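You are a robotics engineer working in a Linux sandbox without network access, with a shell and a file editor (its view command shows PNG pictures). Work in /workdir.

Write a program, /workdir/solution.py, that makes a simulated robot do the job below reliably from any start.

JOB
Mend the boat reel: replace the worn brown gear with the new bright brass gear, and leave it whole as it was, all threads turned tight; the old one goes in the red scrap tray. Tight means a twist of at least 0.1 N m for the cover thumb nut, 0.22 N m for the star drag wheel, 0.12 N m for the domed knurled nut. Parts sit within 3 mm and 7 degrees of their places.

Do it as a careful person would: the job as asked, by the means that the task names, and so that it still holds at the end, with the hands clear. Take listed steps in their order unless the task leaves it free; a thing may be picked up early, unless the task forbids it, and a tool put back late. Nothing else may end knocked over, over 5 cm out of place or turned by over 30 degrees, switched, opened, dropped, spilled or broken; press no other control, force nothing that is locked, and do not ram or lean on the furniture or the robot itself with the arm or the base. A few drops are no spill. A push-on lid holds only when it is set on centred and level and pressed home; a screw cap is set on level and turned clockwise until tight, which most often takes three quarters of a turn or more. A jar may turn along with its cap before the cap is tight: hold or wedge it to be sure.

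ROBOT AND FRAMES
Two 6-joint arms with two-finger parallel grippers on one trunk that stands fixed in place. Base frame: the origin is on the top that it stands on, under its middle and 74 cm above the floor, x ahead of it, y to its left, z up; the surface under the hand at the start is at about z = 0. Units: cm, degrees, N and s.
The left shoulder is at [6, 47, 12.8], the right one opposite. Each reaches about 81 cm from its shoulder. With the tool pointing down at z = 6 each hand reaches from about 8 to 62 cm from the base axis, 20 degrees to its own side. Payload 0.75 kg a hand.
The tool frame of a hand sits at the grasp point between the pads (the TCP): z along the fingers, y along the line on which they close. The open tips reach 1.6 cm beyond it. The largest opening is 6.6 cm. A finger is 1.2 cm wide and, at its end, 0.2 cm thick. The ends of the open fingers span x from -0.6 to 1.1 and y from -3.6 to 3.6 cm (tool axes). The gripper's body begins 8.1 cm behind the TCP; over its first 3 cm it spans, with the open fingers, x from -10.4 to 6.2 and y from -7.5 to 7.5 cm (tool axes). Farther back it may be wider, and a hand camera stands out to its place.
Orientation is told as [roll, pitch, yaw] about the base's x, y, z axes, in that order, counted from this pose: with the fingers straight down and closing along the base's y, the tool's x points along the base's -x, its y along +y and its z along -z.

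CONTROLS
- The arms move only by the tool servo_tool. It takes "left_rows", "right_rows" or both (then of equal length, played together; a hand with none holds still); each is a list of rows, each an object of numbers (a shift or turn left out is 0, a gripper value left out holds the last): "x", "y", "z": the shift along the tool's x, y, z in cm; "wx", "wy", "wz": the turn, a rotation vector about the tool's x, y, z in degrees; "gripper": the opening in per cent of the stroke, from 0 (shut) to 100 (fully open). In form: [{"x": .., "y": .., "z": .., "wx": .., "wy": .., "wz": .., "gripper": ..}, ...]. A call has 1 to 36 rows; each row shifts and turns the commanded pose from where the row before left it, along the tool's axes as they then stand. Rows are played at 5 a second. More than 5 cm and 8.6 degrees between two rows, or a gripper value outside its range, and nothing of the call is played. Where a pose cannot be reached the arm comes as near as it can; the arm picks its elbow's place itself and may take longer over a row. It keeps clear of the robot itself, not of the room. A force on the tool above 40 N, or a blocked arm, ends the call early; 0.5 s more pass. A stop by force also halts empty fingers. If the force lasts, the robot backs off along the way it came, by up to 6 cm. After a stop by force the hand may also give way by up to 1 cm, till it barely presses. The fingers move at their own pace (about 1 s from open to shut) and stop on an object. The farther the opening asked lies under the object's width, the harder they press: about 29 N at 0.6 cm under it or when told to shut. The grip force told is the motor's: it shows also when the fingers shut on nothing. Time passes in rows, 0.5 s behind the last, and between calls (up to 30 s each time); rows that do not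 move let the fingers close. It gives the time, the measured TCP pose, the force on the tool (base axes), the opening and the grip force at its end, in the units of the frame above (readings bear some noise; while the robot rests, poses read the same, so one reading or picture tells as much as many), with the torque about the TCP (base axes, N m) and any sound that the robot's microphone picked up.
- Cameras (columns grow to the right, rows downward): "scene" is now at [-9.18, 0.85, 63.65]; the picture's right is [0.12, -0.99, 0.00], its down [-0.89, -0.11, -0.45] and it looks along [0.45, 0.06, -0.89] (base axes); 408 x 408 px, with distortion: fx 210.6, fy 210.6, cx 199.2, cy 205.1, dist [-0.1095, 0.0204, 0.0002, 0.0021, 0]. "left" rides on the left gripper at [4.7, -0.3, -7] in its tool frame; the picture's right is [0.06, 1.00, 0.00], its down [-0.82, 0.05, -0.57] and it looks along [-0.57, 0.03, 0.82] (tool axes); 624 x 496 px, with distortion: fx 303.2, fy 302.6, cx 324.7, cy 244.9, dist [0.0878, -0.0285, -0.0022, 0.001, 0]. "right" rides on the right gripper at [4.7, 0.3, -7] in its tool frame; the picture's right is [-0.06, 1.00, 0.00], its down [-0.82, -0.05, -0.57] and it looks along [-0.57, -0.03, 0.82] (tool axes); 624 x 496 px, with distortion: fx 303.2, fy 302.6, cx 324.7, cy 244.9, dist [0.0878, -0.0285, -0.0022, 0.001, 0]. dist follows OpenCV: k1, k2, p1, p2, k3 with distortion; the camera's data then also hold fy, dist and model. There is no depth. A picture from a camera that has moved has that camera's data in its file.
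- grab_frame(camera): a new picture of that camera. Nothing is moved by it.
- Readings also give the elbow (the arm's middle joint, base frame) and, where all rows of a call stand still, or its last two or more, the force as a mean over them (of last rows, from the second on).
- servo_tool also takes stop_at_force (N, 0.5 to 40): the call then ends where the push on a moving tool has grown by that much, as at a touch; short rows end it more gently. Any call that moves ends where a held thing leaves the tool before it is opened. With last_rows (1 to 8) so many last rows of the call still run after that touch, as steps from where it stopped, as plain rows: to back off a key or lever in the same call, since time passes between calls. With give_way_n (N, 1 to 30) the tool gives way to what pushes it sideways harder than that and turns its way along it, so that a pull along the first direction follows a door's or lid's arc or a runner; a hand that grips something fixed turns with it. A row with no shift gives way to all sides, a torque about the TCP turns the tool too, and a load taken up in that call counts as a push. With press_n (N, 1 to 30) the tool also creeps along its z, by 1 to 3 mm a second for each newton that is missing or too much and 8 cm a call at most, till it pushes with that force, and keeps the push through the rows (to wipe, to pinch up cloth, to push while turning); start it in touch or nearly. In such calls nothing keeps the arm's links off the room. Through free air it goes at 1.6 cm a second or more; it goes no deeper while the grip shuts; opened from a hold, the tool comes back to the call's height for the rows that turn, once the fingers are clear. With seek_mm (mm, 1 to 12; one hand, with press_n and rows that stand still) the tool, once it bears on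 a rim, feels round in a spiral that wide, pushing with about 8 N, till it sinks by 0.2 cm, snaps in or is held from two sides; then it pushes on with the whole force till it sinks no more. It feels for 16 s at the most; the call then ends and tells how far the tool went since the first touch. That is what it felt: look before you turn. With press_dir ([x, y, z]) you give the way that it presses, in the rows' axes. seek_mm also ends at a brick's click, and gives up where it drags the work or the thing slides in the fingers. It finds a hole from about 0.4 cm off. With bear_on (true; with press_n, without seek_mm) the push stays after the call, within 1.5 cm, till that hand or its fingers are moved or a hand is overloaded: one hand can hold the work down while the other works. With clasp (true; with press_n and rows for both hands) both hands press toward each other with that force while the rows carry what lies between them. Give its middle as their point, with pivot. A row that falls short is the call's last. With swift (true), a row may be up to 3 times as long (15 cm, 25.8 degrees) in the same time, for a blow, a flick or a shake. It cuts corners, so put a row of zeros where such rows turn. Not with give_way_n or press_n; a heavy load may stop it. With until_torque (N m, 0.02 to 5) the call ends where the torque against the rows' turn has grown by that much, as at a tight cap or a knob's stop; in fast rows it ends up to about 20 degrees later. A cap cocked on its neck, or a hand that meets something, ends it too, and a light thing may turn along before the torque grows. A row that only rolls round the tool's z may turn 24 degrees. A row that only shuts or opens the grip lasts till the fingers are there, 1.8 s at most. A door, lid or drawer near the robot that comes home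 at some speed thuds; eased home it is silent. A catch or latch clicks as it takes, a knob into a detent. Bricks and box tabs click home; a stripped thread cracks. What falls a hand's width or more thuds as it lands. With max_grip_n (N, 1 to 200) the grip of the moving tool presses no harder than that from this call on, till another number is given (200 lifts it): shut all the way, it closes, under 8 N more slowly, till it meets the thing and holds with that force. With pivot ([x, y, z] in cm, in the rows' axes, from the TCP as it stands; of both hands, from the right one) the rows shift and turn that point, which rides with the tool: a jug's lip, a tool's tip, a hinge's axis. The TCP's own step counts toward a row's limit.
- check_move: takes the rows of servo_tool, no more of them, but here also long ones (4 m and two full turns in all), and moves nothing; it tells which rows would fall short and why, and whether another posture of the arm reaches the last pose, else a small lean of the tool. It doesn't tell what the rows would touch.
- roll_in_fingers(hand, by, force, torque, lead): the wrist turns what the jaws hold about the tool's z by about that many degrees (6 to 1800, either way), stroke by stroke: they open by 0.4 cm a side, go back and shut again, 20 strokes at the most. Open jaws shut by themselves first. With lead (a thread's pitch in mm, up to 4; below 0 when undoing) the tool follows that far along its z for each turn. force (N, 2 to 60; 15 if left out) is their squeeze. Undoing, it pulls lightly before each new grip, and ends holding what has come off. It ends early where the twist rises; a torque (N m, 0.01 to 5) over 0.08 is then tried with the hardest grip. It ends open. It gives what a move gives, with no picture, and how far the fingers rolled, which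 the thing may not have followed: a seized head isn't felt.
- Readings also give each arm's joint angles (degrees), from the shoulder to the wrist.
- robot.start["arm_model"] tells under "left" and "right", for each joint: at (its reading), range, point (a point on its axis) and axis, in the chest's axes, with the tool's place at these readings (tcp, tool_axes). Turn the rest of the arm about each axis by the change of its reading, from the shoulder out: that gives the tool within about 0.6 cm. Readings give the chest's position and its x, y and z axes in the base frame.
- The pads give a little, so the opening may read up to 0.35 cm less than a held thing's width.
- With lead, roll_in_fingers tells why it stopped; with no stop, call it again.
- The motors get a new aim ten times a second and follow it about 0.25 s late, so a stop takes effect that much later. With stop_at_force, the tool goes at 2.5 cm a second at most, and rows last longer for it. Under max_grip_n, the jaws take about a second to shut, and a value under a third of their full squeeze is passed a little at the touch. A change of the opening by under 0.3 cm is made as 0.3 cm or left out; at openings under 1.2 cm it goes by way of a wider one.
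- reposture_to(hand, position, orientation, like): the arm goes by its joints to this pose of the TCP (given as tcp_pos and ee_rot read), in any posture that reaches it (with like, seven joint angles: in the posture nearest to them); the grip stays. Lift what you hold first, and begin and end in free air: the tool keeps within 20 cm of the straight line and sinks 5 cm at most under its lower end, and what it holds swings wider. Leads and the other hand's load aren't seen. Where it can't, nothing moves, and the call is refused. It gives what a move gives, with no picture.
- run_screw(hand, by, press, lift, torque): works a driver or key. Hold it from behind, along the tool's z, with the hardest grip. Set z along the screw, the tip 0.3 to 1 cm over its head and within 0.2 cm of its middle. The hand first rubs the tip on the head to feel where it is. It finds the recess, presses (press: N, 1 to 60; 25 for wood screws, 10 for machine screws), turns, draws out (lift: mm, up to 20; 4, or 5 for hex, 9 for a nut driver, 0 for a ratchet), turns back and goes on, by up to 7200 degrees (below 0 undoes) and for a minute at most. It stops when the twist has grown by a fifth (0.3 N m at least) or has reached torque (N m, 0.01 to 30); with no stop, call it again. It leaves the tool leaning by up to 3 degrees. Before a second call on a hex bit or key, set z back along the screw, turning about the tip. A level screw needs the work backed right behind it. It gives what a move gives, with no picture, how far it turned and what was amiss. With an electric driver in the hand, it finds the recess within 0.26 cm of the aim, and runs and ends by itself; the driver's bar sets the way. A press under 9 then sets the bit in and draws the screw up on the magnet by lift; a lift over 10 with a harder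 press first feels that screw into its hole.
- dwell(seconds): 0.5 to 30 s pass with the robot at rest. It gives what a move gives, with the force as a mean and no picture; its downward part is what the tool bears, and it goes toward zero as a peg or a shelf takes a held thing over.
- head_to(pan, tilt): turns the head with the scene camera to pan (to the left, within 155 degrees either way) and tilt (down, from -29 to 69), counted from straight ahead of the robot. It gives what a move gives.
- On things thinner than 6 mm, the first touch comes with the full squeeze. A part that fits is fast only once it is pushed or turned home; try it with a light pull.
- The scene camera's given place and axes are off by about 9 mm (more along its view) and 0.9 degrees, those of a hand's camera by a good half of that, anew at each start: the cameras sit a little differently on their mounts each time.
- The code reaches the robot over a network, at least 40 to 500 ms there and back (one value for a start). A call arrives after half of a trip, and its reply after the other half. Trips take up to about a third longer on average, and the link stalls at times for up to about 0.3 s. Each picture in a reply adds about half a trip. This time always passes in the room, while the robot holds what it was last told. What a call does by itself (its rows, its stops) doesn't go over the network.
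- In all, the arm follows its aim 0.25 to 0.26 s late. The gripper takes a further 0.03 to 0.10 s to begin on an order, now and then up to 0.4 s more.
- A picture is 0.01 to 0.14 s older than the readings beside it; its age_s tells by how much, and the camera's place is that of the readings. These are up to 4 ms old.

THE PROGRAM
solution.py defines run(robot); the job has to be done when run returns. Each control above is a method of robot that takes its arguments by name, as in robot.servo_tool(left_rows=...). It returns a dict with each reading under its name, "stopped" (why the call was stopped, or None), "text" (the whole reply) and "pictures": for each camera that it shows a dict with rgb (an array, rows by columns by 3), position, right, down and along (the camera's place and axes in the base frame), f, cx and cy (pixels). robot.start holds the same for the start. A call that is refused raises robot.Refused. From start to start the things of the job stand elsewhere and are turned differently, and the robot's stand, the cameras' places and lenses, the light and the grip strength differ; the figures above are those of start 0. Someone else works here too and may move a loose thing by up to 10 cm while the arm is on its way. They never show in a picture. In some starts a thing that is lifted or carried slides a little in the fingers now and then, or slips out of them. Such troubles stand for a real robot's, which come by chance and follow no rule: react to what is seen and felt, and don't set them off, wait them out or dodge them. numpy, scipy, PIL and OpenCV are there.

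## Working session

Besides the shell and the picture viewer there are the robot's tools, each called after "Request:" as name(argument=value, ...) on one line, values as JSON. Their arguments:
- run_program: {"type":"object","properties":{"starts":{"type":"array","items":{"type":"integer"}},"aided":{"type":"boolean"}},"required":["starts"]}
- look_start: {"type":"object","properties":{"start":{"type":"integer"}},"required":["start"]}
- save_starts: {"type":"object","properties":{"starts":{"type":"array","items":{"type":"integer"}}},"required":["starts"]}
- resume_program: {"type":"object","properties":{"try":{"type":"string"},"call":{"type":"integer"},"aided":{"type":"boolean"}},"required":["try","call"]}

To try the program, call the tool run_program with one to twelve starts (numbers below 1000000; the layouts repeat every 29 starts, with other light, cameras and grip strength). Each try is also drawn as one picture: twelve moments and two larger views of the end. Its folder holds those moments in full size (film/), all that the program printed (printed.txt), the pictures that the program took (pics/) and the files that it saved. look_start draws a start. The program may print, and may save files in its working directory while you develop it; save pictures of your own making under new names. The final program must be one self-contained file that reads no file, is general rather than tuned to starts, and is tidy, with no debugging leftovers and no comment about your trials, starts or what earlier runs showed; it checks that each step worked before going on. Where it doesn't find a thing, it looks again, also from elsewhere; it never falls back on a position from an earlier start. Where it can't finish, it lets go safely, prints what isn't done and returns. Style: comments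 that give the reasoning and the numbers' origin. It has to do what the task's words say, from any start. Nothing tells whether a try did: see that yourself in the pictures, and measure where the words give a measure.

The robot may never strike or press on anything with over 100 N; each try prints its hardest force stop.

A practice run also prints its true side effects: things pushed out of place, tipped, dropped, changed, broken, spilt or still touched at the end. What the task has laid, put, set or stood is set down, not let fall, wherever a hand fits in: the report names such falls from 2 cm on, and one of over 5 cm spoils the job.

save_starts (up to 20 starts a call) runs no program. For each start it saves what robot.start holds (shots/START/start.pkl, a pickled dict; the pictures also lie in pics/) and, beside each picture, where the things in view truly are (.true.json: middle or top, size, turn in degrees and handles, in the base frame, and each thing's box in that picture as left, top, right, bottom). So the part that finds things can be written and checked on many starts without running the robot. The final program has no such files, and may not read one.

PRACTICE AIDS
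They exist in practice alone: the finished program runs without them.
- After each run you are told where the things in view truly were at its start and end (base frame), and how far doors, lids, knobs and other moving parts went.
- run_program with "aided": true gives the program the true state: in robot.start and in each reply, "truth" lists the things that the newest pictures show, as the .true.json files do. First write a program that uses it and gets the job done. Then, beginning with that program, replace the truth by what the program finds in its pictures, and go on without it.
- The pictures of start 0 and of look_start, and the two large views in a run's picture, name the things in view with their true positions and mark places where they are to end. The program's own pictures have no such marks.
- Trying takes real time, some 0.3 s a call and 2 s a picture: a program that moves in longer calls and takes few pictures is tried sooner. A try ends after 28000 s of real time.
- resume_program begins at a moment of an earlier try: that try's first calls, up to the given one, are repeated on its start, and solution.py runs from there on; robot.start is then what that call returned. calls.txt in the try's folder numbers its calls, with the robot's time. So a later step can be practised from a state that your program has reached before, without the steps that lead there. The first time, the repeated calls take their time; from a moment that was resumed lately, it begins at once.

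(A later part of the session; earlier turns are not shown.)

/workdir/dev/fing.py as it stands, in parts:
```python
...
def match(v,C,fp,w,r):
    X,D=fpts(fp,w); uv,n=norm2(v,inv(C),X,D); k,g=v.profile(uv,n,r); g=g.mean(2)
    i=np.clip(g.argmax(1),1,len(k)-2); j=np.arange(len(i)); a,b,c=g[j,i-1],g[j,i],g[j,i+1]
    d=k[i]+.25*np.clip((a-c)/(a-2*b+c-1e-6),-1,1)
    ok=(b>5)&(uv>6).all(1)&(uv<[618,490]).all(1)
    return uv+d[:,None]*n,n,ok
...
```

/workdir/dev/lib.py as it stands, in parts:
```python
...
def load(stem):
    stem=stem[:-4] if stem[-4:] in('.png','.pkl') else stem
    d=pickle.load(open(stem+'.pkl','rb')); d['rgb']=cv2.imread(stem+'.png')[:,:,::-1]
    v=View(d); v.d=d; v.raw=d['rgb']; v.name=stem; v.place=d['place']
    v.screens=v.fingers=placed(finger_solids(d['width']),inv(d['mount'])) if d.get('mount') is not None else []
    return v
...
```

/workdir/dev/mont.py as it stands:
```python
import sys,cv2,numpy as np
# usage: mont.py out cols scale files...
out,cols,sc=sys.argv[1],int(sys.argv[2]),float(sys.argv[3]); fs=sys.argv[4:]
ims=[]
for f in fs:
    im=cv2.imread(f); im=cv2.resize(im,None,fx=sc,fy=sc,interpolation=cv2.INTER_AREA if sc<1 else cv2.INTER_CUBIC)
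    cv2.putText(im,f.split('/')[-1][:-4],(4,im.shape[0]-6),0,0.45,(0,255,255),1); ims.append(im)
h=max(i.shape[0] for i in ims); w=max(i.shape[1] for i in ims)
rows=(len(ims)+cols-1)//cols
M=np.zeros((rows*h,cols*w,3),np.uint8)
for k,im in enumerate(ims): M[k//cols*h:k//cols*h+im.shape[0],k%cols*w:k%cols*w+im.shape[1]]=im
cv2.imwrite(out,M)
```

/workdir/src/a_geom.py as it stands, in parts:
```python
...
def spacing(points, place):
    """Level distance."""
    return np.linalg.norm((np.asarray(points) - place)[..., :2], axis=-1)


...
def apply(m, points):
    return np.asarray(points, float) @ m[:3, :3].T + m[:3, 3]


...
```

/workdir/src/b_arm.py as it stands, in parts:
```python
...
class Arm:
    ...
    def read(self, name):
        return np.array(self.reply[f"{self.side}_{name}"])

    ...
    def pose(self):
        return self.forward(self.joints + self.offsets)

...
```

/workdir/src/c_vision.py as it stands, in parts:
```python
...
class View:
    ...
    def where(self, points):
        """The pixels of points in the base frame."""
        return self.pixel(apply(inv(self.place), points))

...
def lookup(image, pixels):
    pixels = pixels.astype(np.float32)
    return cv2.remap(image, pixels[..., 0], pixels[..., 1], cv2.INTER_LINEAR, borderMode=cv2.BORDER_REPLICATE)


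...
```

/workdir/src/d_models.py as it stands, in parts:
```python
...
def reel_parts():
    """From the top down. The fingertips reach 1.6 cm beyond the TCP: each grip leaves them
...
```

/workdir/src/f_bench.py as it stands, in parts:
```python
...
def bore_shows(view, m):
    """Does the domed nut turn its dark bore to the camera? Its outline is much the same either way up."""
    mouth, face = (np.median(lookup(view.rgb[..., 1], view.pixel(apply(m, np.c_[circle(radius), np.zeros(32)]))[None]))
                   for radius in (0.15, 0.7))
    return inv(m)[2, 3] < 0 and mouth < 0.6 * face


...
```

```bash
cd /workdir && awk -F'[][]' '($2>=1175&&$2<=1830)' runs/087_start4011/log.txt | grep -vE "easiest|inhand|spot" | cut -c1-170 | sed 's/domed nut //; s/array//'
```

```text
[1179] picked 1.94 [ 0.03 -0.03 -0.05 -0.11  0.23  0.06] skew 0
[1181]    >> servo_tool {} heard: thud | stopped in row 8 (left hand): the held thing left the tool; the commanded pose is now the measured one
[1181] TROUBLE the left arm was stopped on its way (stopped in row 8 (left hand): the held thing left the tool; the commanded pose is now the measured one)
[1186] search p1186 [(0.5, ([30.1 , 22.08,  1.42]), 90)] TRUE [30.3, 22.3, 1.4] y71 t90
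[1190] search p1190 [(0.5, ([30.1 , 22.08,  1.42]), 90)] TRUE [30.3, 22.3, 1.4] y71 t90
[1194] search p1194 [(0.5, ([30.1 , 22.08,  1.42]), 90)] TRUE [30.3, 22.3, 1.4] y71 t90
[1197] search scene [(0.61, ([29.69, 20.84,  1.42]), 90)] TRUE [30.3, 22.3, 1.4] y71 t90
[1199] search scene [(0.61, ([29.69, 20.84,  1.42]), 90)] TRUE [30.3, 22.3, 1.4] y71 t90
[1201] search scene [(0.61, ([29.69, 20.84,  1.42]), 90)] TRUE [30.3, 22.3, 1.4] y71 t90
[1203] search p1203 [(0.61, ([29.69, 20.84,  1.42]), 90)] TRUE [30.3, 22.3, 1.4] y71 t90
[1205] search p1205 [(0.63, ([29.09, 21.91,  1.42]), 90)] TRUE [30.3, 22.3, 1.4] y71 t90
[1209] onbench p1209 0.57 0.0 [29.45 21.39  1.45] lean 90 TRUE [30.3, 22.3, 1.4] y71 t90
[1212] onbench p1212 0.33 0.0 [29.08 21.62  1.41] lean 90 TRUE [30.3, 22.3, 1.4] y71 t90
[1215] onbench p1215 0.56 0.0 [29.32 21.46  1.92] lean 88 TRUE [30.3, 22.3, 1.4] y71 t90
[1218] onbench p1218 0.41 0.0 [29.49 21.34  1.74] lean 93 TRUE [30.3, 22.3, 1.4] y71 t90
[1225] blocked 16 0.55 -0.91
[1226] TROUBLE the fingers do not get down round the domed nut
[1232] search p1232 [(0.45, ([29.69, 21.53,  1.42]), 90)] TRUE [29.7, 22.6, 1.4] y73 t90
[1236] search p1236 [(0.69, ([29.43, 21.6 ,  1.42]), 90)] TRUE [29.7, 22.6, 1.4] y73 t90
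[1240] search p1240 [(0.69, ([29.43, 21.6 ,  1.42]), 90)] TRUE [29.7, 22.6, 1.4] y73 t90
[1244] search p1244 [(0.69, ([29.43, 21.6 ,  1.42]), 90)] TRUE [29.7, 22.6, 1.4] y73 t90
[1248] search p1248 [(0.69, ([29.43, 21.6 ,  1.42]), 90)] TRUE [29.7, 22.6, 1.4] y73 t90
[1252] search p1252 [(0.69, ([29.43, 21.6 ,  1.42]), 90)] TRUE [29.7, 22.6, 1.4] y73 t90
[1255] search scene [(0.69, ([29.43, 21.6 ,  1.42]), 90)] TRUE [29.7, 22.6, 1.4] y73 t90
[1259] onbench p1259 0.56 0.0 [28.95 21.75  1.45] lean 90 TRUE [29.7, 22.6, 1.4] y73 t90
[1262] onbench p1262 0.57 0.0 [28.88 21.7   1.48] lean 90 TRUE [29.7, 22.6, 1.4] y73 t90
[1265] onbench p1265 0.66 0.0 [28.02 22.12  0.55] lean 67 TRUE [29.7, 22.6, 1.4] y73 t90
[1268] onbench p1268 0.44 0.0 [28.82 21.72  1.59] lean 87 TRUE [29.7, 22.6, 1.4] y73 t90
[1274] blocked 20 0.35 -1.48
[1275] TROUBLE the fingers do not get down round the domed nut
[1281] search p1281 [(0.43, ([23.14, -6.03,  1.42]), 90)] TRUE [29.7, 22.6, 1.4] y73 t90
[1285] search p1285 [(0.56, ([29.42, 21.58,  1.42]), 90)] TRUE [29.7, 22.6, 1.4] y73 t90
[1289] search p1289 [(0.56, ([29.42, 21.58,  1.42]), 90)] TRUE [29.7, 22.6, 1.4] y73 t90
[1293] search p1293 [(0.56, ([29.42, 21.58,  1.42]), 90)] TRUE [29.7, 22.6, 1.4] y73 t90
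[1297] search p1297 [(0.56, ([29.42, 21.58,  1.42]), 90)] TRUE [29.7, 22.6, 1.4] y73 t90
[1301] search p1301 [(0.56, ([29.42, 21.58,  1.42]), 90)] TRUE [29.7, 22.6, 1.4] y73 t90
[1304] search scene [(0.56, ([29.42, 21.58,  1.42]), 90)] TRUE [29.7, 22.6, 1.4] y73 t90
[1306] search scene [(0.56, ([29.42, 21.58,  1.42]), 90)] TRUE [29.7, 22.6, 1.4] y73 t90
[1308] search scene [(0.56, ([29.42, 21.58,  1.42]), 90)] TRUE [29.7, 22.6, 1.4] y73 t90
[1310] search p1310 [(0.56, ([29.42, 21.58,  1.42]), 90)] TRUE [29.7, 22.6, 1.4] y73 t90
[1312] search p1312 [(0.56, ([29.42, 21.58,  1.42]), 90)] TRUE [29.7, 22.6, 1.4] y73 t90
[1314] search p1314 [(0.56, ([29.42, 21.58,  1.42]), 90)] TRUE [29.7, 22.6, 1.4] y73 t90
[1317] search p1317 [(0.56, ([29.42, 21.58,  1.42]), 90)] TRUE [29.7, 22.6, 1.4] y73 t90
[1319] search p1319 [(0.56, ([29.42, 21.58,  1.42]), 90)] TRUE [29.7, 22.6, 1.4] y73 t90
[1321] search p1321 [(0.56, ([29.42, 21.58,  1.42]), 90)] TRUE [29.7, 22.6, 1.4] y73 t90
[1326] onbench p1326 0.58 0.0 [28.95 21.73  1.45] lean 90 TRUE [29.7, 22.6, 1.4] y73 t90
[1329] onbench p1329 0.63 0.0 [28.92 21.81  1.37] lean 90 TRUE [29.7, 22.6, 1.4] y73 t90
[1335] blocked 13 0.64 -1.37
[1336] TROUBLE the fingers do not get down round the domed nut
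[1342] search p1342 [(0.46, ([ 23.71, -13.65,   1.42]), 90)] TRUE [29.7, 22.6, 1.4] y73 t90
[1346] search p1346 [(0.46, ([ 23.71, -13.65,   1.42]), 90)] TRUE [29.7, 22.6, 1.4] y73 t90
[1350] search p1350 [(0.46, ([ 23.71, -13.65,   1.42]), 90)] TRUE [29.7, 22.6, 1.4] y73 t90
[1354] search p1354 [(0.46, ([ 23.71, -13.65,   1.42]), 90)] TRUE [29.7, 22.6, 1.4] y73 t90
[1358] search p1358 [(0.46, ([ 23.71, -13.65,   1.42]), 90)] TRUE [29.7, 22.6, 1.4] y73 t90
[1362] search p1362 [(0.46, ([ 23.71, -13.65,   1.42]), 90)] TRUE [29.7, 22.6, 1.4] y73 t90
[1365] search scene [(0.46, ([ 23.71, -13.65,   1.42]), 90)] TRUE [29.7, 22.6, 1.4] y73 t90
[1367] search scene [(0.46, ([ 23.71, -13.65,   1.42]), 90)] TRUE [29.7, 22.6, 1.4] y73 t90
[1369] search scene [(0.46, ([ 23.71, -13.65,   1.42]), 90)] TRUE [29.7, 22.6, 1.4] y73 t90
[1371] search p1371 [(0.46, ([ 23.71, -13.65,   1.42]), 90)] TRUE [29.7, 22.6, 1.4] y73 t90
[1373] search p1373 [(0.46, ([ 23.71, -13.65,   1.42]), 90)] TRUE [29.7, 22.6, 1.4] y73 t90
[1375] search p1375 [(0.46, ([ 23.71, -13.65,   1.42]), 90)] TRUE [29.7, 22.6, 1.4] y73 t90
[1378] search p1378 [(0.46, ([ 23.71, -13.65,   1.42]), 90)] TRUE [29.7, 22.6, 1.4] y73 t90
[1380] search p1380 [(0.46, ([ 23.71, -13.65,   1.42]), 90)] TRUE [29.7, 22.6, 1.4] y73 t90
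[1382] search p1382 [(0.46, ([ 23.71, -13.65,   1.42]), 90)] TRUE [29.7, 22.6, 1.4] y73 t90
[1386] onbench p1386 0.29 0.0 [ 24.74 -13.53   1.81] lean 90 TRUE [29.7, 22.6, 1.4] y73 t90
[1386] TROUBLE the is not where it was
[1393] search p1393 [(0.43, ([23.14, -6.03,  1.42]), 90)] TRUE [29.7, 22.6, 1.4] y73 t90
[1397] search p1397 [(0.43, ([23.14, -6.03,  1.42]), 90)] TRUE [29.7, 22.6, 1.4] y73 t90
[1401] search p1401 [(0.43, ([23.14, -6.03,  1.42]), 90)] TRUE [29.7, 22.6, 1.4] y73 t90
[1405] search p1405 [(0.43, ([23.14, -6.03,  1.42]), 90)] TRUE [29.7, 22.6, 1.4] y73 t90
[1409] search p1409 [(0.43, ([23.14, -6.03,  1.42]), 90)] TRUE [29.7, 22.6, 1.4] y73 t90
[1413] search p1413 [(0.43, ([23.14, -6.03,  1.42]), 90)] TRUE [29.7, 22.6, 1.4] y73 t90
[1416] search scene [(0.43, ([23.14, -6.03,  1.42]), 90)] TRUE [29.7, 22.6, 1.4] y73 t90
[1418] search scene [(0.43, ([23.14, -6.03,  1.42]), 90)] TRUE [29.7, 22.6, 1.4] y73 t90
[1420] search scene [(0.43, ([23.14, -6.03,  1.42]), 90)] TRUE [29.7, 22.6, 1.4] y73 t90
[1422] search p1422 [(0.43, ([23.14, -6.03,  1.42]), 90)] TRUE [29.7, 22.6, 1.4] y73 t90
[1424] search p1424 [(0.43, ([23.14, -6.03,  1.42]), 90)] TRUE [29.7, 22.6, 1.4] y73 t90
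[1426] search p1426 [(0.43, ([23.14, -6.03,  1.42]), 90)] TRUE [29.7, 22.6, 1.4] y73 t90
[1429] search p1429 [(0.43, ([23.14, -6.03,  1.42]), 90)] TRUE [29.7, 22.6, 1.4] y73 t90
[1431] search p1431 [(0.43, ([23.14, -6.03,  1.42]), 90)] TRUE [29.7, 22.6, 1.4] y73 t90
[1433] search p1433 [(0.43, ([23.14, -6.03,  1.42]), 90)] TRUE [29.7, 22.6, 1.4] y73 t90
[1438] onbench p1438 0.57 0.0 [22.46 -6.39  1.03] lean 90 TRUE [29.7, 22.6, 1.4] y73 t90
[1441] onbench p1441 0.56 0.0 [22.49 -6.44  1.79] lean 88 TRUE [29.7, 22.6, 1.4] y73 t90
[1444] onbench p1444 0.56 0.0 [22.4  -6.41  1.06] lean 88 TRUE [29.7, 22.6, 1.4] y73 t90
[1447] onbench p1447 0.56 0.0 [22.39 -6.37  1.03] lean 89 TRUE [29.7, 22.6, 1.4] y73 t90
[1461] blocked 16 1.01 -0.41
[1471] TROUBLE the fingers did not get hold of the domed nut
[1477] search p1477 [(0.51, ([ 25.67, -11.66,   1.42]), 90)] TRUE [29.7, 22.6, 1.4] y73 t90
[1481] search p1481 [(0.51, ([ 25.67, -11.66,   1.42]), 90)] TRUE [29.7, 22.6, 1.4] y73 t90
[1485] search p1485 [(0.51, ([ 25.67, -11.66,   1.42]), 90)] TRUE [29.7, 22.6, 1.4] y73 t90
[1490] search p1490 [(0.51, ([ 25.67, -11.66,   1.42]), 90)] TRUE [29.7, 22.6, 1.4] y73 t90
[1494] search p1494 [(0.51, ([ 25.67, -11.66,   1.42]), 90)] TRUE [29.7, 22.6, 1.4] y73 t90
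[1498] search p1498 [(0.51, ([ 25.67, -11.66,   1.42]), 90)] TRUE [29.7, 22.6, 1.4] y73 t90
[1501] search scene [(0.51, ([ 25.67, -11.66,   1.42]), 90)] TRUE [29.7, 22.6, 1.4] y73 t90
[1503] search scene [(0.51, ([ 25.67, -11.66,   1.42]), 90)] TRUE [29.7, 22.6, 1.4] y73 t90
[1505] search scene [(0.51, ([ 25.67, -11.66,   1.42]), 90)] TRUE [29.7, 22.6, 1.4] y73 t90
[1507] search p1507 [(0.51, ([ 25.67, -11.66,   1.42]), 90)] TRUE [29.7, 22.6, 1.4] y73 t90
[1509] search p1509 [(0.51, ([ 25.67, -11.66,   1.42]), 90)] TRUE [29.7, 22.6, 1.4] y73 t90
[1511] search p1511 [(0.51, ([ 25.67, -11.66,   1.42]), 90)] TRUE [29.7, 22.6, 1.4] y73 t90
[1514] search p1514 [(0.51, ([ 25.67, -11.66,   1.42]), 90)] TRUE [29.7, 22.6, 1.4] y73 t90
[1516] search p1516 [(0.51, ([ 25.67, -11.66,   1.42]), 90)] TRUE [29.7, 22.6, 1.4] y73 t90
[1518] search p1518 [(0.51, ([ 25.67, -11.66,   1.42]), 90)] TRUE [29.7, 22.6, 1.4] y73 t90
[1522] onbench p1522 0.2 0.0 [ 23.29 -14.85   1.82] lean 90 TRUE [29.7, 22.6, 1.4] y73 t90
[1522] TROUBLE the is not where it was
[1528] search p1528 [(0.5, ([ 30.51, -25.6 ,   1.42]), 90)] TRUE [29.7, 22.6, 1.4] y73 t90
[1532] search p1532 [(0.5, ([ 30.51, -25.6 ,   1.42]), 90)] TRUE [29.7, 22.6, 1.4] y73 t90
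[1536] search p1536 [(0.5, ([ 30.51, -25.6 ,   1.42]), 90)] TRUE [29.7, 22.6, 1.4] y73 t90
[1541] search p1541 [(0.5, ([ 30.51, -25.6 ,   1.42]), 90)] TRUE [29.7, 22.6, 1.4] y73 t90
[1545] search p1545 [(0.5, ([ 30.51, -25.6 ,   1.42]), 90)] TRUE [29.7, 22.6, 1.4] y73 t90
[1549] search p1549 [(0.5, ([ 30.51, -25.6 ,   1.42]), 90)] TRUE [29.7, 22.6, 1.4] y73 t90
[1552] search scene [(0.5, ([ 30.51, -25.6 ,   1.42]), 90)] TRUE [29.7, 22.6, 1.4] y73 t90
[1554] search scene [(0.5, ([ 30.51, -25.6 ,   1.42]), 90)] TRUE [29.7, 22.6, 1.4] y73 t90
[1556] search scene [(0.5, ([ 30.51, -25.6 ,   1.42]), 90)] TRUE [29.7, 22.6, 1.4] y73 t90
[1558] search p1558 [(0.5, ([ 30.51, -25.6 ,   1.42]), 90)] TRUE [29.7, 22.6, 1.4] y73 t90
[1560] search p1560 [(0.5, ([ 30.51, -25.6 ,   1.42]), 90)] TRUE [29.7, 22.6, 1.4] y73 t90
[1562] search p1562 [(0.5, ([ 30.51, -25.6 ,   1.42]), 90)] TRUE [29.7, 22.6, 1.4] y73 t90
[1565] search p1565 [(0.5, ([ 30.51, -25.6 ,   1.42]), 90)] TRUE [29.7, 22.6, 1.4] y73 t90
[1567] search p1567 [(0.5, ([ 30.51, -25.6 ,   1.42]), 90)] TRUE [29.7, 22.6, 1.4] y73 t90
[1569] search p1569 [(0.5, ([ 30.51, -25.6 ,   1.42]), 90)] TRUE [29.7, 22.6, 1.4] y73 t90
[1573] onbench p1573 0.56 0.0 [ 31.19 -28.22   1.64] lean 100 TRUE [29.7, 22.6, 1.4] y73 t90
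[1576] onbench p1576 0.57 0.0 [ 31.29 -28.35   1.88] lean 86 TRUE [29.7, 22.6, 1.4] y73 t90
[1579] onbench p1579 0.17 0.0 [ 30.96 -27.48   1.83] lean 90 TRUE [29.7, 22.6, 1.4] y73 t90
[1579] TROUBLE the is not where it was
[1585] search p1585 [(0.5, ([  4.97, -14.61,   1.42]), 90)] TRUE [29.7, 22.6, 1.4] y73 t90
[1589] search p1589 [(0.5, ([  4.97, -14.61,   1.42]), 90)] TRUE [29.7, 22.6, 1.4] y73 t90
[1593] search p1593 [(0.5, ([  4.97, -14.61,   1.42]), 90)] TRUE [29.7, 22.6, 1.4] y73 t90
[1598] search p1598 [(0.5, ([  4.97, -14.61,   1.42]), 90)] TRUE [29.7, 22.6, 1.4] y73 t90
[1602] search p1602 [(0.5, ([  4.97, -14.61,   1.42]), 90)] TRUE [29.7, 22.6, 1.4] y73 t90
[1606] search p1606 [(0.5, ([  4.97, -14.61,   1.42]), 90)] TRUE [29.7, 22.6, 1.4] y73 t90
[1609] search scene [(0.5, ([  4.97, -14.61,   1.42]), 90)] TRUE [29.7, 22.6, 1.4] y73 t90
[1611] search scene [(0.5, ([  4.97, -14.61,   1.42]), 90)] TRUE [29.7, 22.6, 1.4] y73 t90
[1613] search scene [(0.5, ([  4.97, -14.61,   1.42]), 90)] TRUE [29.7, 22.6, 1.4] y73 t90
[1615] search p1615 [(0.5, ([  4.97, -14.61,   1.42]), 90)] TRUE [29.7, 22.6, 1.4] y73 t90
[1617] search p1617 [(0.5, ([  4.97, -14.61,   1.42]), 90)] TRUE [29.7, 22.6, 1.4] y73 t90
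[1619] search p1619 [(0.5, ([  4.97, -14.61,   1.42]), 90)] TRUE [29.7, 22.6, 1.4] y73 t90
[1622] search p1622 [(0.5, ([  4.97, -14.61,   1.42]), 90)] TRUE [29.7, 22.6, 1.4] y73 t90
[1624] search p1624 [(0.5, ([  4.97, -14.61,   1.42]), 90)] TRUE [29.7, 22.6, 1.4] y73 t90
[1626] search p1626 [(0.5, ([  4.97, -14.61,   1.42]), 90)] TRUE [29.7, 22.6, 1.4] y73 t90
[1630] onbench p1630 0.57 0.0 [  5.13 -14.85   1.95] lean 85 TRUE [29.7, 22.6, 1.4] y73 t90
[1633] onbench p1633 0.55 0.0 [  5.6  -14.08   1.7 ] lean 97 TRUE [29.7, 22.6, 1.4] y73 t90
[1636] onbench p1636 0.57 0.0 [  5.06 -14.51   1.03] lean 90 TRUE [29.7, 22.6, 1.4] y73 t90
[1639] onbench p1639 0.55 0.0 [  5.01 -14.55   1.02] lean 90 TRUE [29.7, 22.6, 1.4] y73 t90
[1649] blocked 14 0.47 -0.24
[1652] TROUBLE the fingers did not get hold of the domed nut
[1657] search p1657 [(0.63, ([30.43, 23.32,  0.46]), 0)] TRUE [29.7, 22.6, 1.4] y73 t90
[1661] search p1661 [(0.63, ([30.43, 23.32,  0.46]), 0)] TRUE [29.7, 22.6, 1.4] y73 t90
[1665] search p1665 [(0.63, ([30.43, 23.32,  0.46]), 0)] TRUE [29.7, 22.6, 1.4] y73 t90
[1670] search p1670 [(0.63, ([30.43, 23.32,  0.46]), 0)] TRUE [29.7, 22.6, 1.4] y73 t90
[1674] search p1674 [(0.63, ([30.43, 23.32,  0.46]), 0)] TRUE [29.7, 22.6, 1.4] y73 t90
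[1678] search p1678 [(0.63, ([30.43, 23.32,  0.46]), 0)] TRUE [29.7, 22.6, 1.4] y73 t90
[1681] search scene [(0.63, ([30.43, 23.32,  0.46]), 0)] TRUE [29.7, 22.6, 1.4] y73 t90
[1685] onbench p1685 0.45 0.0 [28.85 21.7   1.39] lean 90 TRUE [29.7, 22.6, 1.4] y73 t90
[1688] onbench p1688 0.46 0.0 [28.36 21.7   1.1 ] lean 74 TRUE [29.7, 22.6, 1.4] y73 t90
[1691] onbench p1691 0.45 0.0 [28.78 21.77  1.41] lean 90 TRUE [29.7, 22.6, 1.4] y73 t90
[1694] onbench p1694 0.57 0.0 [28.3  21.74  0.99] lean 72 TRUE [29.7, 22.6, 1.4] y73 t90
[1714] picked 1.98 [-0.07 -0.13 -0.03  0.53  0.1   0.13] skew -60
[1731] laid [ 10.98  22.62   0.92  64.33  77.45 -82.99]
[1732] onbench p1732 0.48 0.0 [10.38 22.49  0.98] lean 90 TRUE [10.9, 22.8, 1.0] y178 t90
[1736] onbench p1736 0.49 0.0 [10.27 22.41  1.  ] lean 90 TRUE [10.9, 22.8, 1.0] y178 t90
[1739] onbench p1739 0.51 0.0 [10.24 22.46  1.02] lean 90 TRUE [10.9, 22.8, 1.0] y178 t90
[1751] picked 1.98 [-0.1  -0.    0.02 -0.18 -0.88  0.4 ] skew 89
[1764] blocked 11 0.2 -0.06
[1768] laid [  11.78   22.03    1.04 -118.47   20.48  117.32]
[1769] onbench p1769 0.55 0.0 [11.15 22.3   0.99] lean 90 TRUE [11.9, 22.6, 1.0] y-107 t90
[1773] onbench p1773 0.51 0.0 [11.25 22.22  0.99] lean 90 TRUE [11.9, 22.6, 1.0] y-107 t90
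[1776] onbench p1776 0.58 0.0 [11.28 22.2   1.14] lean 90 TRUE [11.9, 22.6, 1.0] y-107 t90
[1789] picked 1.98 [-0.08 -0.01 -0.03 -0.05 -0.44  0.11] skew 45
[1804] blocked 15 0.19 -0.19
[1808] laid [10.94 21.77  0.12 -0.61  0.61 86.48]
[1809] onbench p1809 0.56 0.0 [10.93 21.82  0.82] lean 0 TRUE [11.6, 22.2, 0.8] y123 t0
[1813] onbench p1813 0.44 0.0 [10.88 21.86  0.76] lean 0 TRUE [11.6, 22.2, 0.8] y123 t0
[1816] onbench p1816 0.57 0.0 [10.93 21.9   0.78] lean 0 TRUE [11.6, 22.2, 0.8] y123 t0
[1828] picked 1.94 [ 0.02 -0.05  0.03  0.12 -1.1   0.03] skew -1
```

```bash
cd /workdir && d=runs/087_start4011; python3 dev/mont.py m.png 3 0.68 $d/p1209.png $d/p1218.png $d/p1329.png $d/p1342.png $d/p1447.png $d/p1639.png; awk -F'[][]' '($2>=1205&&$2<=1226)||($2>=1255&&$2<=1275)||($2>=1321&&$2<=1336)||($2>=1681&&$2<=1714)' $d/log.txt | grep easiest
```

```text
[1207] easiest 4.4 0 0
[1210] easiest 18.3 45 26
[1213] easiest 24.9 0 24
[1216] easiest 12.2 45 27
[1219] easiest 14.7 45 28
[1257] easiest 4.1 0 0
[1260] easiest 24.9 0 29
[1263] easiest 24.8 45 28
[1266] easiest 37.9 22 26
[1269] easiest 23.5 45 27
[1324] easiest 4.1 0 0
[1327] easiest 24.8 15 29
[1330] easiest 26.0 15 28
[1683] easiest 4.1 0 0
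[1686] easiest 27.0 0 -151
[1689] easiest 30.9 30 37
[1692] easiest 27.3 0 -151
[1695] easiest 31.4 15 -144
```

View /workdir/m.png

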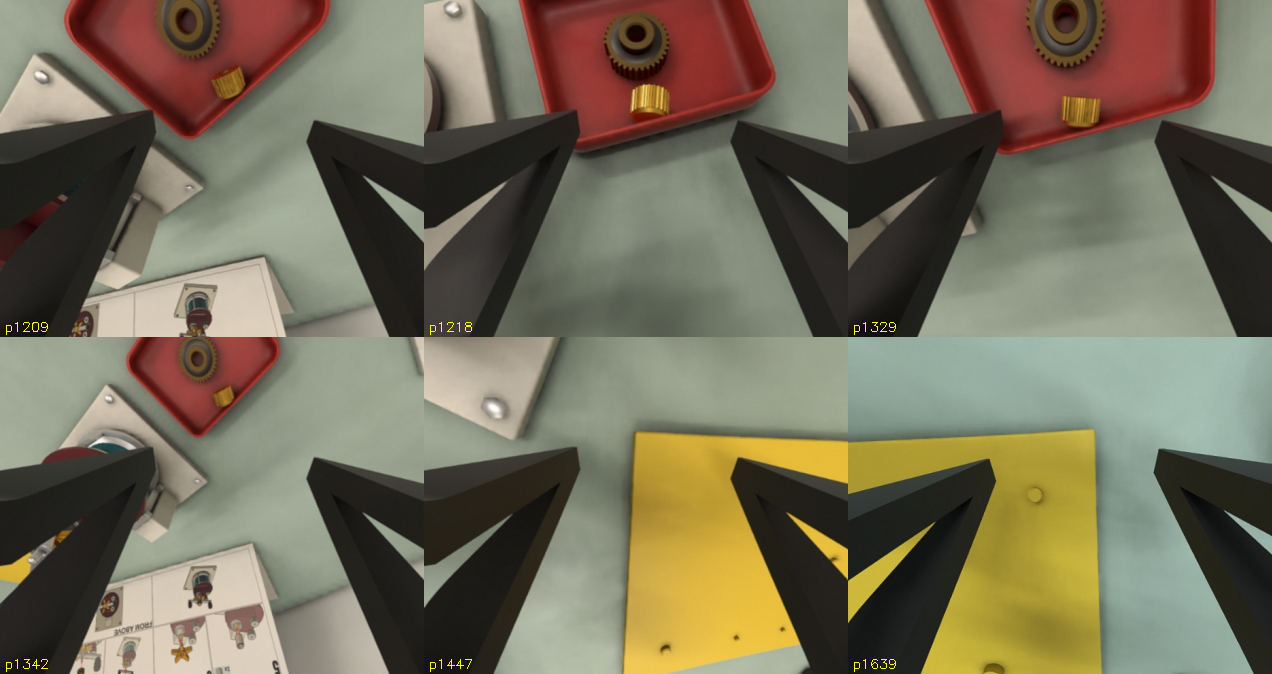

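```bash
cd /workdir && cat > dev/f8.py <<'E'
exec(open('/workdir/dev/lib.py').read())
import re
P={p.name:p for p in reel_parts()}
out={}
for lg in sorted(glob.glob('runs/07[5-9]*/log.txt')+glob.glob('runs/08*/log.txt')):
    for l in open(lg):
        m=re.match(r'\[\d+\] (onbench (p\d+) (domed nut|star drag wheel|new gear) ([\d.]+) (?:[\d.]+ )?\[(.*?)\] lean (\d+)) TRUE \[(.*?)\]',l)
        if not m or float(m[4])<0.3: continue
        f=os.path.dirname(lg)+'/'+m[2]
        if not os.path.exists(f+'.png'): continue
        v=load(f); part=P[m[3]]; c=np.array(m[5].split(),float); t=np.array(m[7].split(','),float)
        M=pose(c)@pose(-part.middle)
        px=v.where(apply(M,(part.points+part.middle)/2)); g=lookup(v.rgb[...,1],px[None])[0]; lo,hi=np.percentile(g,[15,85])
        out.setdefault((part.name,bool(spacing(c,t)<2.5)),[]).append((round(float((hi-lo)/hi),3),f[5:]))
for k,x in out.items(): x.sort(); print(k,len(x),x[:6] if k[1] else [a for a,_ in x],np.median([a for a,_ in x]))
E
python3 dev/f8.py; cat > dev/f9.py <<'E'
import glob,re,numpy as np
def wrap(a,p=360): return (a+p/2)%p-p/2
for lg in sorted(glob.glob('runs/07[6-9]*/log.txt')+glob.glob('runs/08*/log.txt')):
    s=open(lg).read()
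    if 'STEP mount handle' not in s or 'STEP mount star' not in s: continue
    seg=s[s.index('STEP mount star'):s.index('STEP mount handle')]
    ys=[int(y) for y in re.findall(r'onpin.* y(-?\d+) t',seg)]
    low=re.findall(r'lowered star drag wheel \[(.*?)\]',seg)[-1].split()
    sl=s[s.index('STEP mount spacer'):s.index('STEP mount star')]
    so=re.findall(r'onpin p\d+ spacer sleeve (.*)',sl)
    rem=s[s.index('STEP remove star'):s.index('STEP remove spacer')] if 'STEP remove star' in s else ''
    print(lg[5:18],s.split()[2][0],[int(wrap(y+90,72)) for y in ys[:1]+ys[-3:]],'low',low[2],'|',so[-1][-40:] if so else '', '|',re.findall(r'turn star drag wheel (-?\d+) ',seg)[-4:])
E
python3 dev/f9.py
```

```text
('domed nut', True) 126 [(0.103, '079_start2108/p1180'), (0.121, '079_start2108/p1279'), (0.128, '087_start4011/p1685'), (0.135, '087_start4011/p1326'), (0.136, '087_start4011/p1776'), (0.138, '087_start4011/p1809')] 0.261
('star drag wheel', True) 83 [(0.535, '087_start4014/p0951'), (0.542, '079_start2106/p0980'), (0.543, '079_start2106/p0977'), (0.551, '087_start4016/p0941'), (0.563, '079_start2102/p0978'), (0.565, '087_start4020/p0921')] 0.753
('new gear', True) 73 [(0.489, '087_start4019/p0555'), (0.503, '087_start4015/p0514'), (0.524, '082_start2126/p0567'), (0.526, '082_start2126/p0559'), (0.532, '087_start4018/p0533'), (0.556, '079_start2101/p0533')] 0.696
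('domed nut', False) 10 [0.012, 0.016, 0.016, 0.02, 0.024, 0.025, 0.049, 0.049, 0.057, 0.094] 0.0245
079_start2101 l [0, -33, 23, 8] low 0.38 | 6  0.24] TRUE [22.0, -0.3, 11.5] y156 t0 | ['-289', '-16', '-14', '-2']
079_start2102 r [0, 31, 2, -7] low 0.32 |  -0.22] TRUE [27.0, -10.3, 11.5] y-87 t0 | ['-289', '-249', '-7', '-3']
079_start2103 l [-1, -34, 6, -7] low 0.43 |   0.42] TRUE [22.0, -0.3, 11.5] y-103 t0 | ['-288', '-33', '-10', '-3']
079_start2104 l [1, -26, 21, 7] low 0.38 | 28  0.21] TRUE [27.0, 4.6, 11.5] y-83 t0 | ['-289', '-244', '-12', '-2']
079_start2105 l [0, -25, 21, 8] low 0.4 | 4 -0.01] TRUE [27.0, -0.3, 11.5] y-79 t0 | ['-290', '-243', '-12', '-2']
079_start2106 r [0, 26, 19, 7] low 0.33 | 4 -0.03] TRUE [27.0, -5.3, 11.5] y-86 t0 | ['-289', '-7', '-10', '-2']
079_start2107 l [-1, 35, 22, 6] low 0.41 | 5 -0.14] TRUE [22.0, -0.3, 11.5] y-84 t0 | ['-289', '-13', '-14', '-2']
079_start2108 r [0, -36, 21, 8] low 0.32 | 5 -0.03] TRUE [22.0, -5.3, 11.5] y146 t0 | ['-290', '-15', '-11', '-3']
081_start3004 l [0, -25, 24, 8] low 0.37 | 6 -0.09] TRUE [27.0, -0.3, 11.5] y-80 t0 | ['-289', '-242', '-14', '-2']
082_start2117 l [0, -34, 24, 7] low 0.36 | 2  0.23] TRUE [22.0, -0.3, 11.5] y-85 t0 | ['-291', '-15', '-14', '-2']
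082_start2120 l [3, -30, 22, 5] low 0.39 | 5  0.23] TRUE [22.0, -0.3, 11.5] y170 t0 | ['-289', '-20', '-15', '-2']
082_start2122 l [0, -27, 20, 7] low 0.39 | 1 -0.05] TRUE [27.0, -0.3, 11.5] y-78 t0 | ['-290', '-242', '-12', '-1']
082_start2126 l [0, -23, 19, 6] low 0.39 | 31  0.31] TRUE [27.0, 4.7, 11.5] y-79 t0 | ['-290', '-247', '-12', '-3']
087_start4011 l [0, -22, 20, 6] low 0.33 | 54  0.14] TRUE [27.0, 4.7, 11.5] y-88 t0 | ['-292', '-248', '-12', '-3']
087_start4012 l [0, -29, 24, 9] low 0.39 | 8 -0.23] TRUE [22.0, -0.3, 11.5] y-87 t0 | ['-290', '-19', '-13', '-2']
087_start4013 r [0, 26, 8, -8] low 0.42 |   0.15] TRUE [27.0, -15.3, 11.5] y-93 t0 | ['-288', '-18', '-14', '-3']
087_start4014 r [0, 33, 7, -6] low 0.32 | 4  0.44] TRUE [27.0, -5.3, 11.5] y-85 t0 | ['-289', '-25', '-12', '-2']
087_start4015 l [0, -30, 22, 9] low 0.39 | 7  0.22] TRUE [22.0, -0.3, 11.5] y-86 t0 | ['-291', '-238', '-12', '-2']
087_start4016 r [0, 32, 9, -7] low 0.37 |   0.11] TRUE [27.0, -10.3, 11.5] y-88 t0 | ['-289', '-24', '-13', '-4']
087_start4017 l [0, -35, 22, 8] low 0.4 |   -0.37] TRUE [22.0, -0.3, 11.5] y-88 t0 | ['-288', '-16', '-13', '-2']
087_start4018 l [0, -27, 20, 7] low 0.36 | 53 -0.03] TRUE [27.0, 4.7, 11.5] y-95 t0 | ['-291', '-243', '-12', '-1']
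087_start4019 l [0, -25, 19, 7] low 0.38 | 9  0.08] TRUE [27.0, -0.3, 11.5] y-72 t0 | ['-288', '-248', '-11', '-2']
087_start4020 r [0, 26, 21, 8] low 0.35 | 5 -0.04] TRUE [27.0, -5.3, 11.5] y-89 t0 | ['-291', '-5', '-11', '-2']
```

```bash
cd /workdir && cat dev/t_tight.py dev/curves.py dev/leads.py; grep -l "CURVE\|curve" runs/*/log.txt | head -20; ls -t dev | head -30 | tr '\n' ' '
```

```text
def run(robot):
    robot=Spy(robot); job=Job(robot); job.find_reel(); out=[]
    def test(p):
        job.reach_round(p,-100); job.turn(p,30,6); job.stroke(p,1); job.stroke(p,1)
        ys=[]; t=Job.turn
        def turn(s,part,*a,**k):
            r=t(s,part,*a,**k); ys.append((yaw_true(s,part),k.get('until_torque'),r)); return r
        Job.turn=turn
        try: job.screw_on(p)
        except Trouble as e: ys.append(str(e))
        Job.turn=t; job.withdraw(p); print(p.name,' '.join(f'{y[0]}/{y[1] and round(y[1],2)}{"*" if y[2] else ""}' if isinstance(y,tuple) else y for y in ys[1:]))
    d,hd,star,sl,far,near=job.stack[:6]
    job.do(job.remove,d); job.do(job.remove,hd); test(star); job.do(job.remove,star,3); job.do(job.remove,sl); test(far); test(near); dump()
def yaw_true(job,part):
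    h=job.hand; h.look(); c=apply(h.reel,part.seat[:3,3])
    T=[t for t in job.robot.truth or [] if 'centre' in t and KEYS[part.name] in t['name']]
    if not T: return None
    t=min(T,key=lambda t:spacing(np.array(t['centre']),c)); return t['yaw']
def curve(job,part,ks,limit,tag):
    h=job.hand; out=[(round(h.wrist),yaw_true(job,part),float(h.read('wrist_torque')[2]))]
    for k in ks:
        b=h.wrist; h.spin(k,part.crank,4); T=float(h.read('wrist_torque')[2]); out.append((round(h.wrist),yaw_true(job,part),T))
        part.undone+=h.wrist-b; part.pose=part.pose@upright(yaw=h.wrist-b)
        if T>limit: break
    log('CURVE',tag,part.name,' '.join(f'{a}/{b}:{c}' for a,b,c in out))
def curves(job,part,tag):
    curve(job,part,[3,3,4,5,5,5,5,10],9,tag+' undo'); curve(job,part,[-10]+[-4]*14,min(1.8*part.tight,part.tight+.12)+0.02,tag+' do')
    log('CURVE others',[(t['name'][:9],t['centre'],t['yaw'],t['tilt'],t.get('foot_top_z')) for t in job.robot.truth or [] if 'centre' in t and t['centre'][2]>8 and 'leaf' not in t['name']])
_un=Job.unscrew
def un(s,part): curves(s,part,'FOUND'); _un(s,part)
Job.unscrew=un
_so=Job.screw_on
def so(s,part): _so(s,part); curves(s,part,'LEFT')
Job.screw_on=so
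_po=Job.put_on
def po(s,part): _po(s,part); log('CURVE PUT',part.name,yaw_true(s,part),truth(s,part))
Job.put_on=po
import glob,re,sys,numpy as np
for run in sorted(sum((glob.glob(f'runs/{r}_start*') for r in sys.argv[1:]),[])):
    try: L=open(run+'/log.txt').read()
    except: continue
    out=[]
    for m in re.finditer(r'search (.*?) (p\d+|scene) \[\(([\d.]+), array\(\[(.*?)\]\), (\d+)\)\] TRUE(.*)',L):
        p=np.array(m[4].split(','),float); T=[np.array(x.split(','),float) for x in re.findall(r'\[(.*?)\]',m[6])]
        ok=any(np.linalg.norm((t-p)[:2])<3.2 for t in T)
        if m[1]=='new gear' and ok: continue
        out.append(f"{m[1][:9]}/{m[2][0]}:{m[3]}{'T' if ok else 'f'}")
    if out: print(run[5:],' '.join(out[:14]))
runs/069_start2001/log.txt
runs/069_start2002/log.txt
runs/069_start2003/log.txt
runs/070_start2001/log.txt
runs/074_start2001/log.txt
f9.py f8.py f7.py t_quit.py hooks.py t_moved.py f6.py f5.py leads.py f4.py t_miss.py f3.py f2.py f1.py covers.py t_tight.py depth.py curves.py t_handle.py t_right.py t_lean.py t_locate.py t_foreign.py main_short.py main.py t_shots.py lib.py t_check.py t_search.py tr.py 
```

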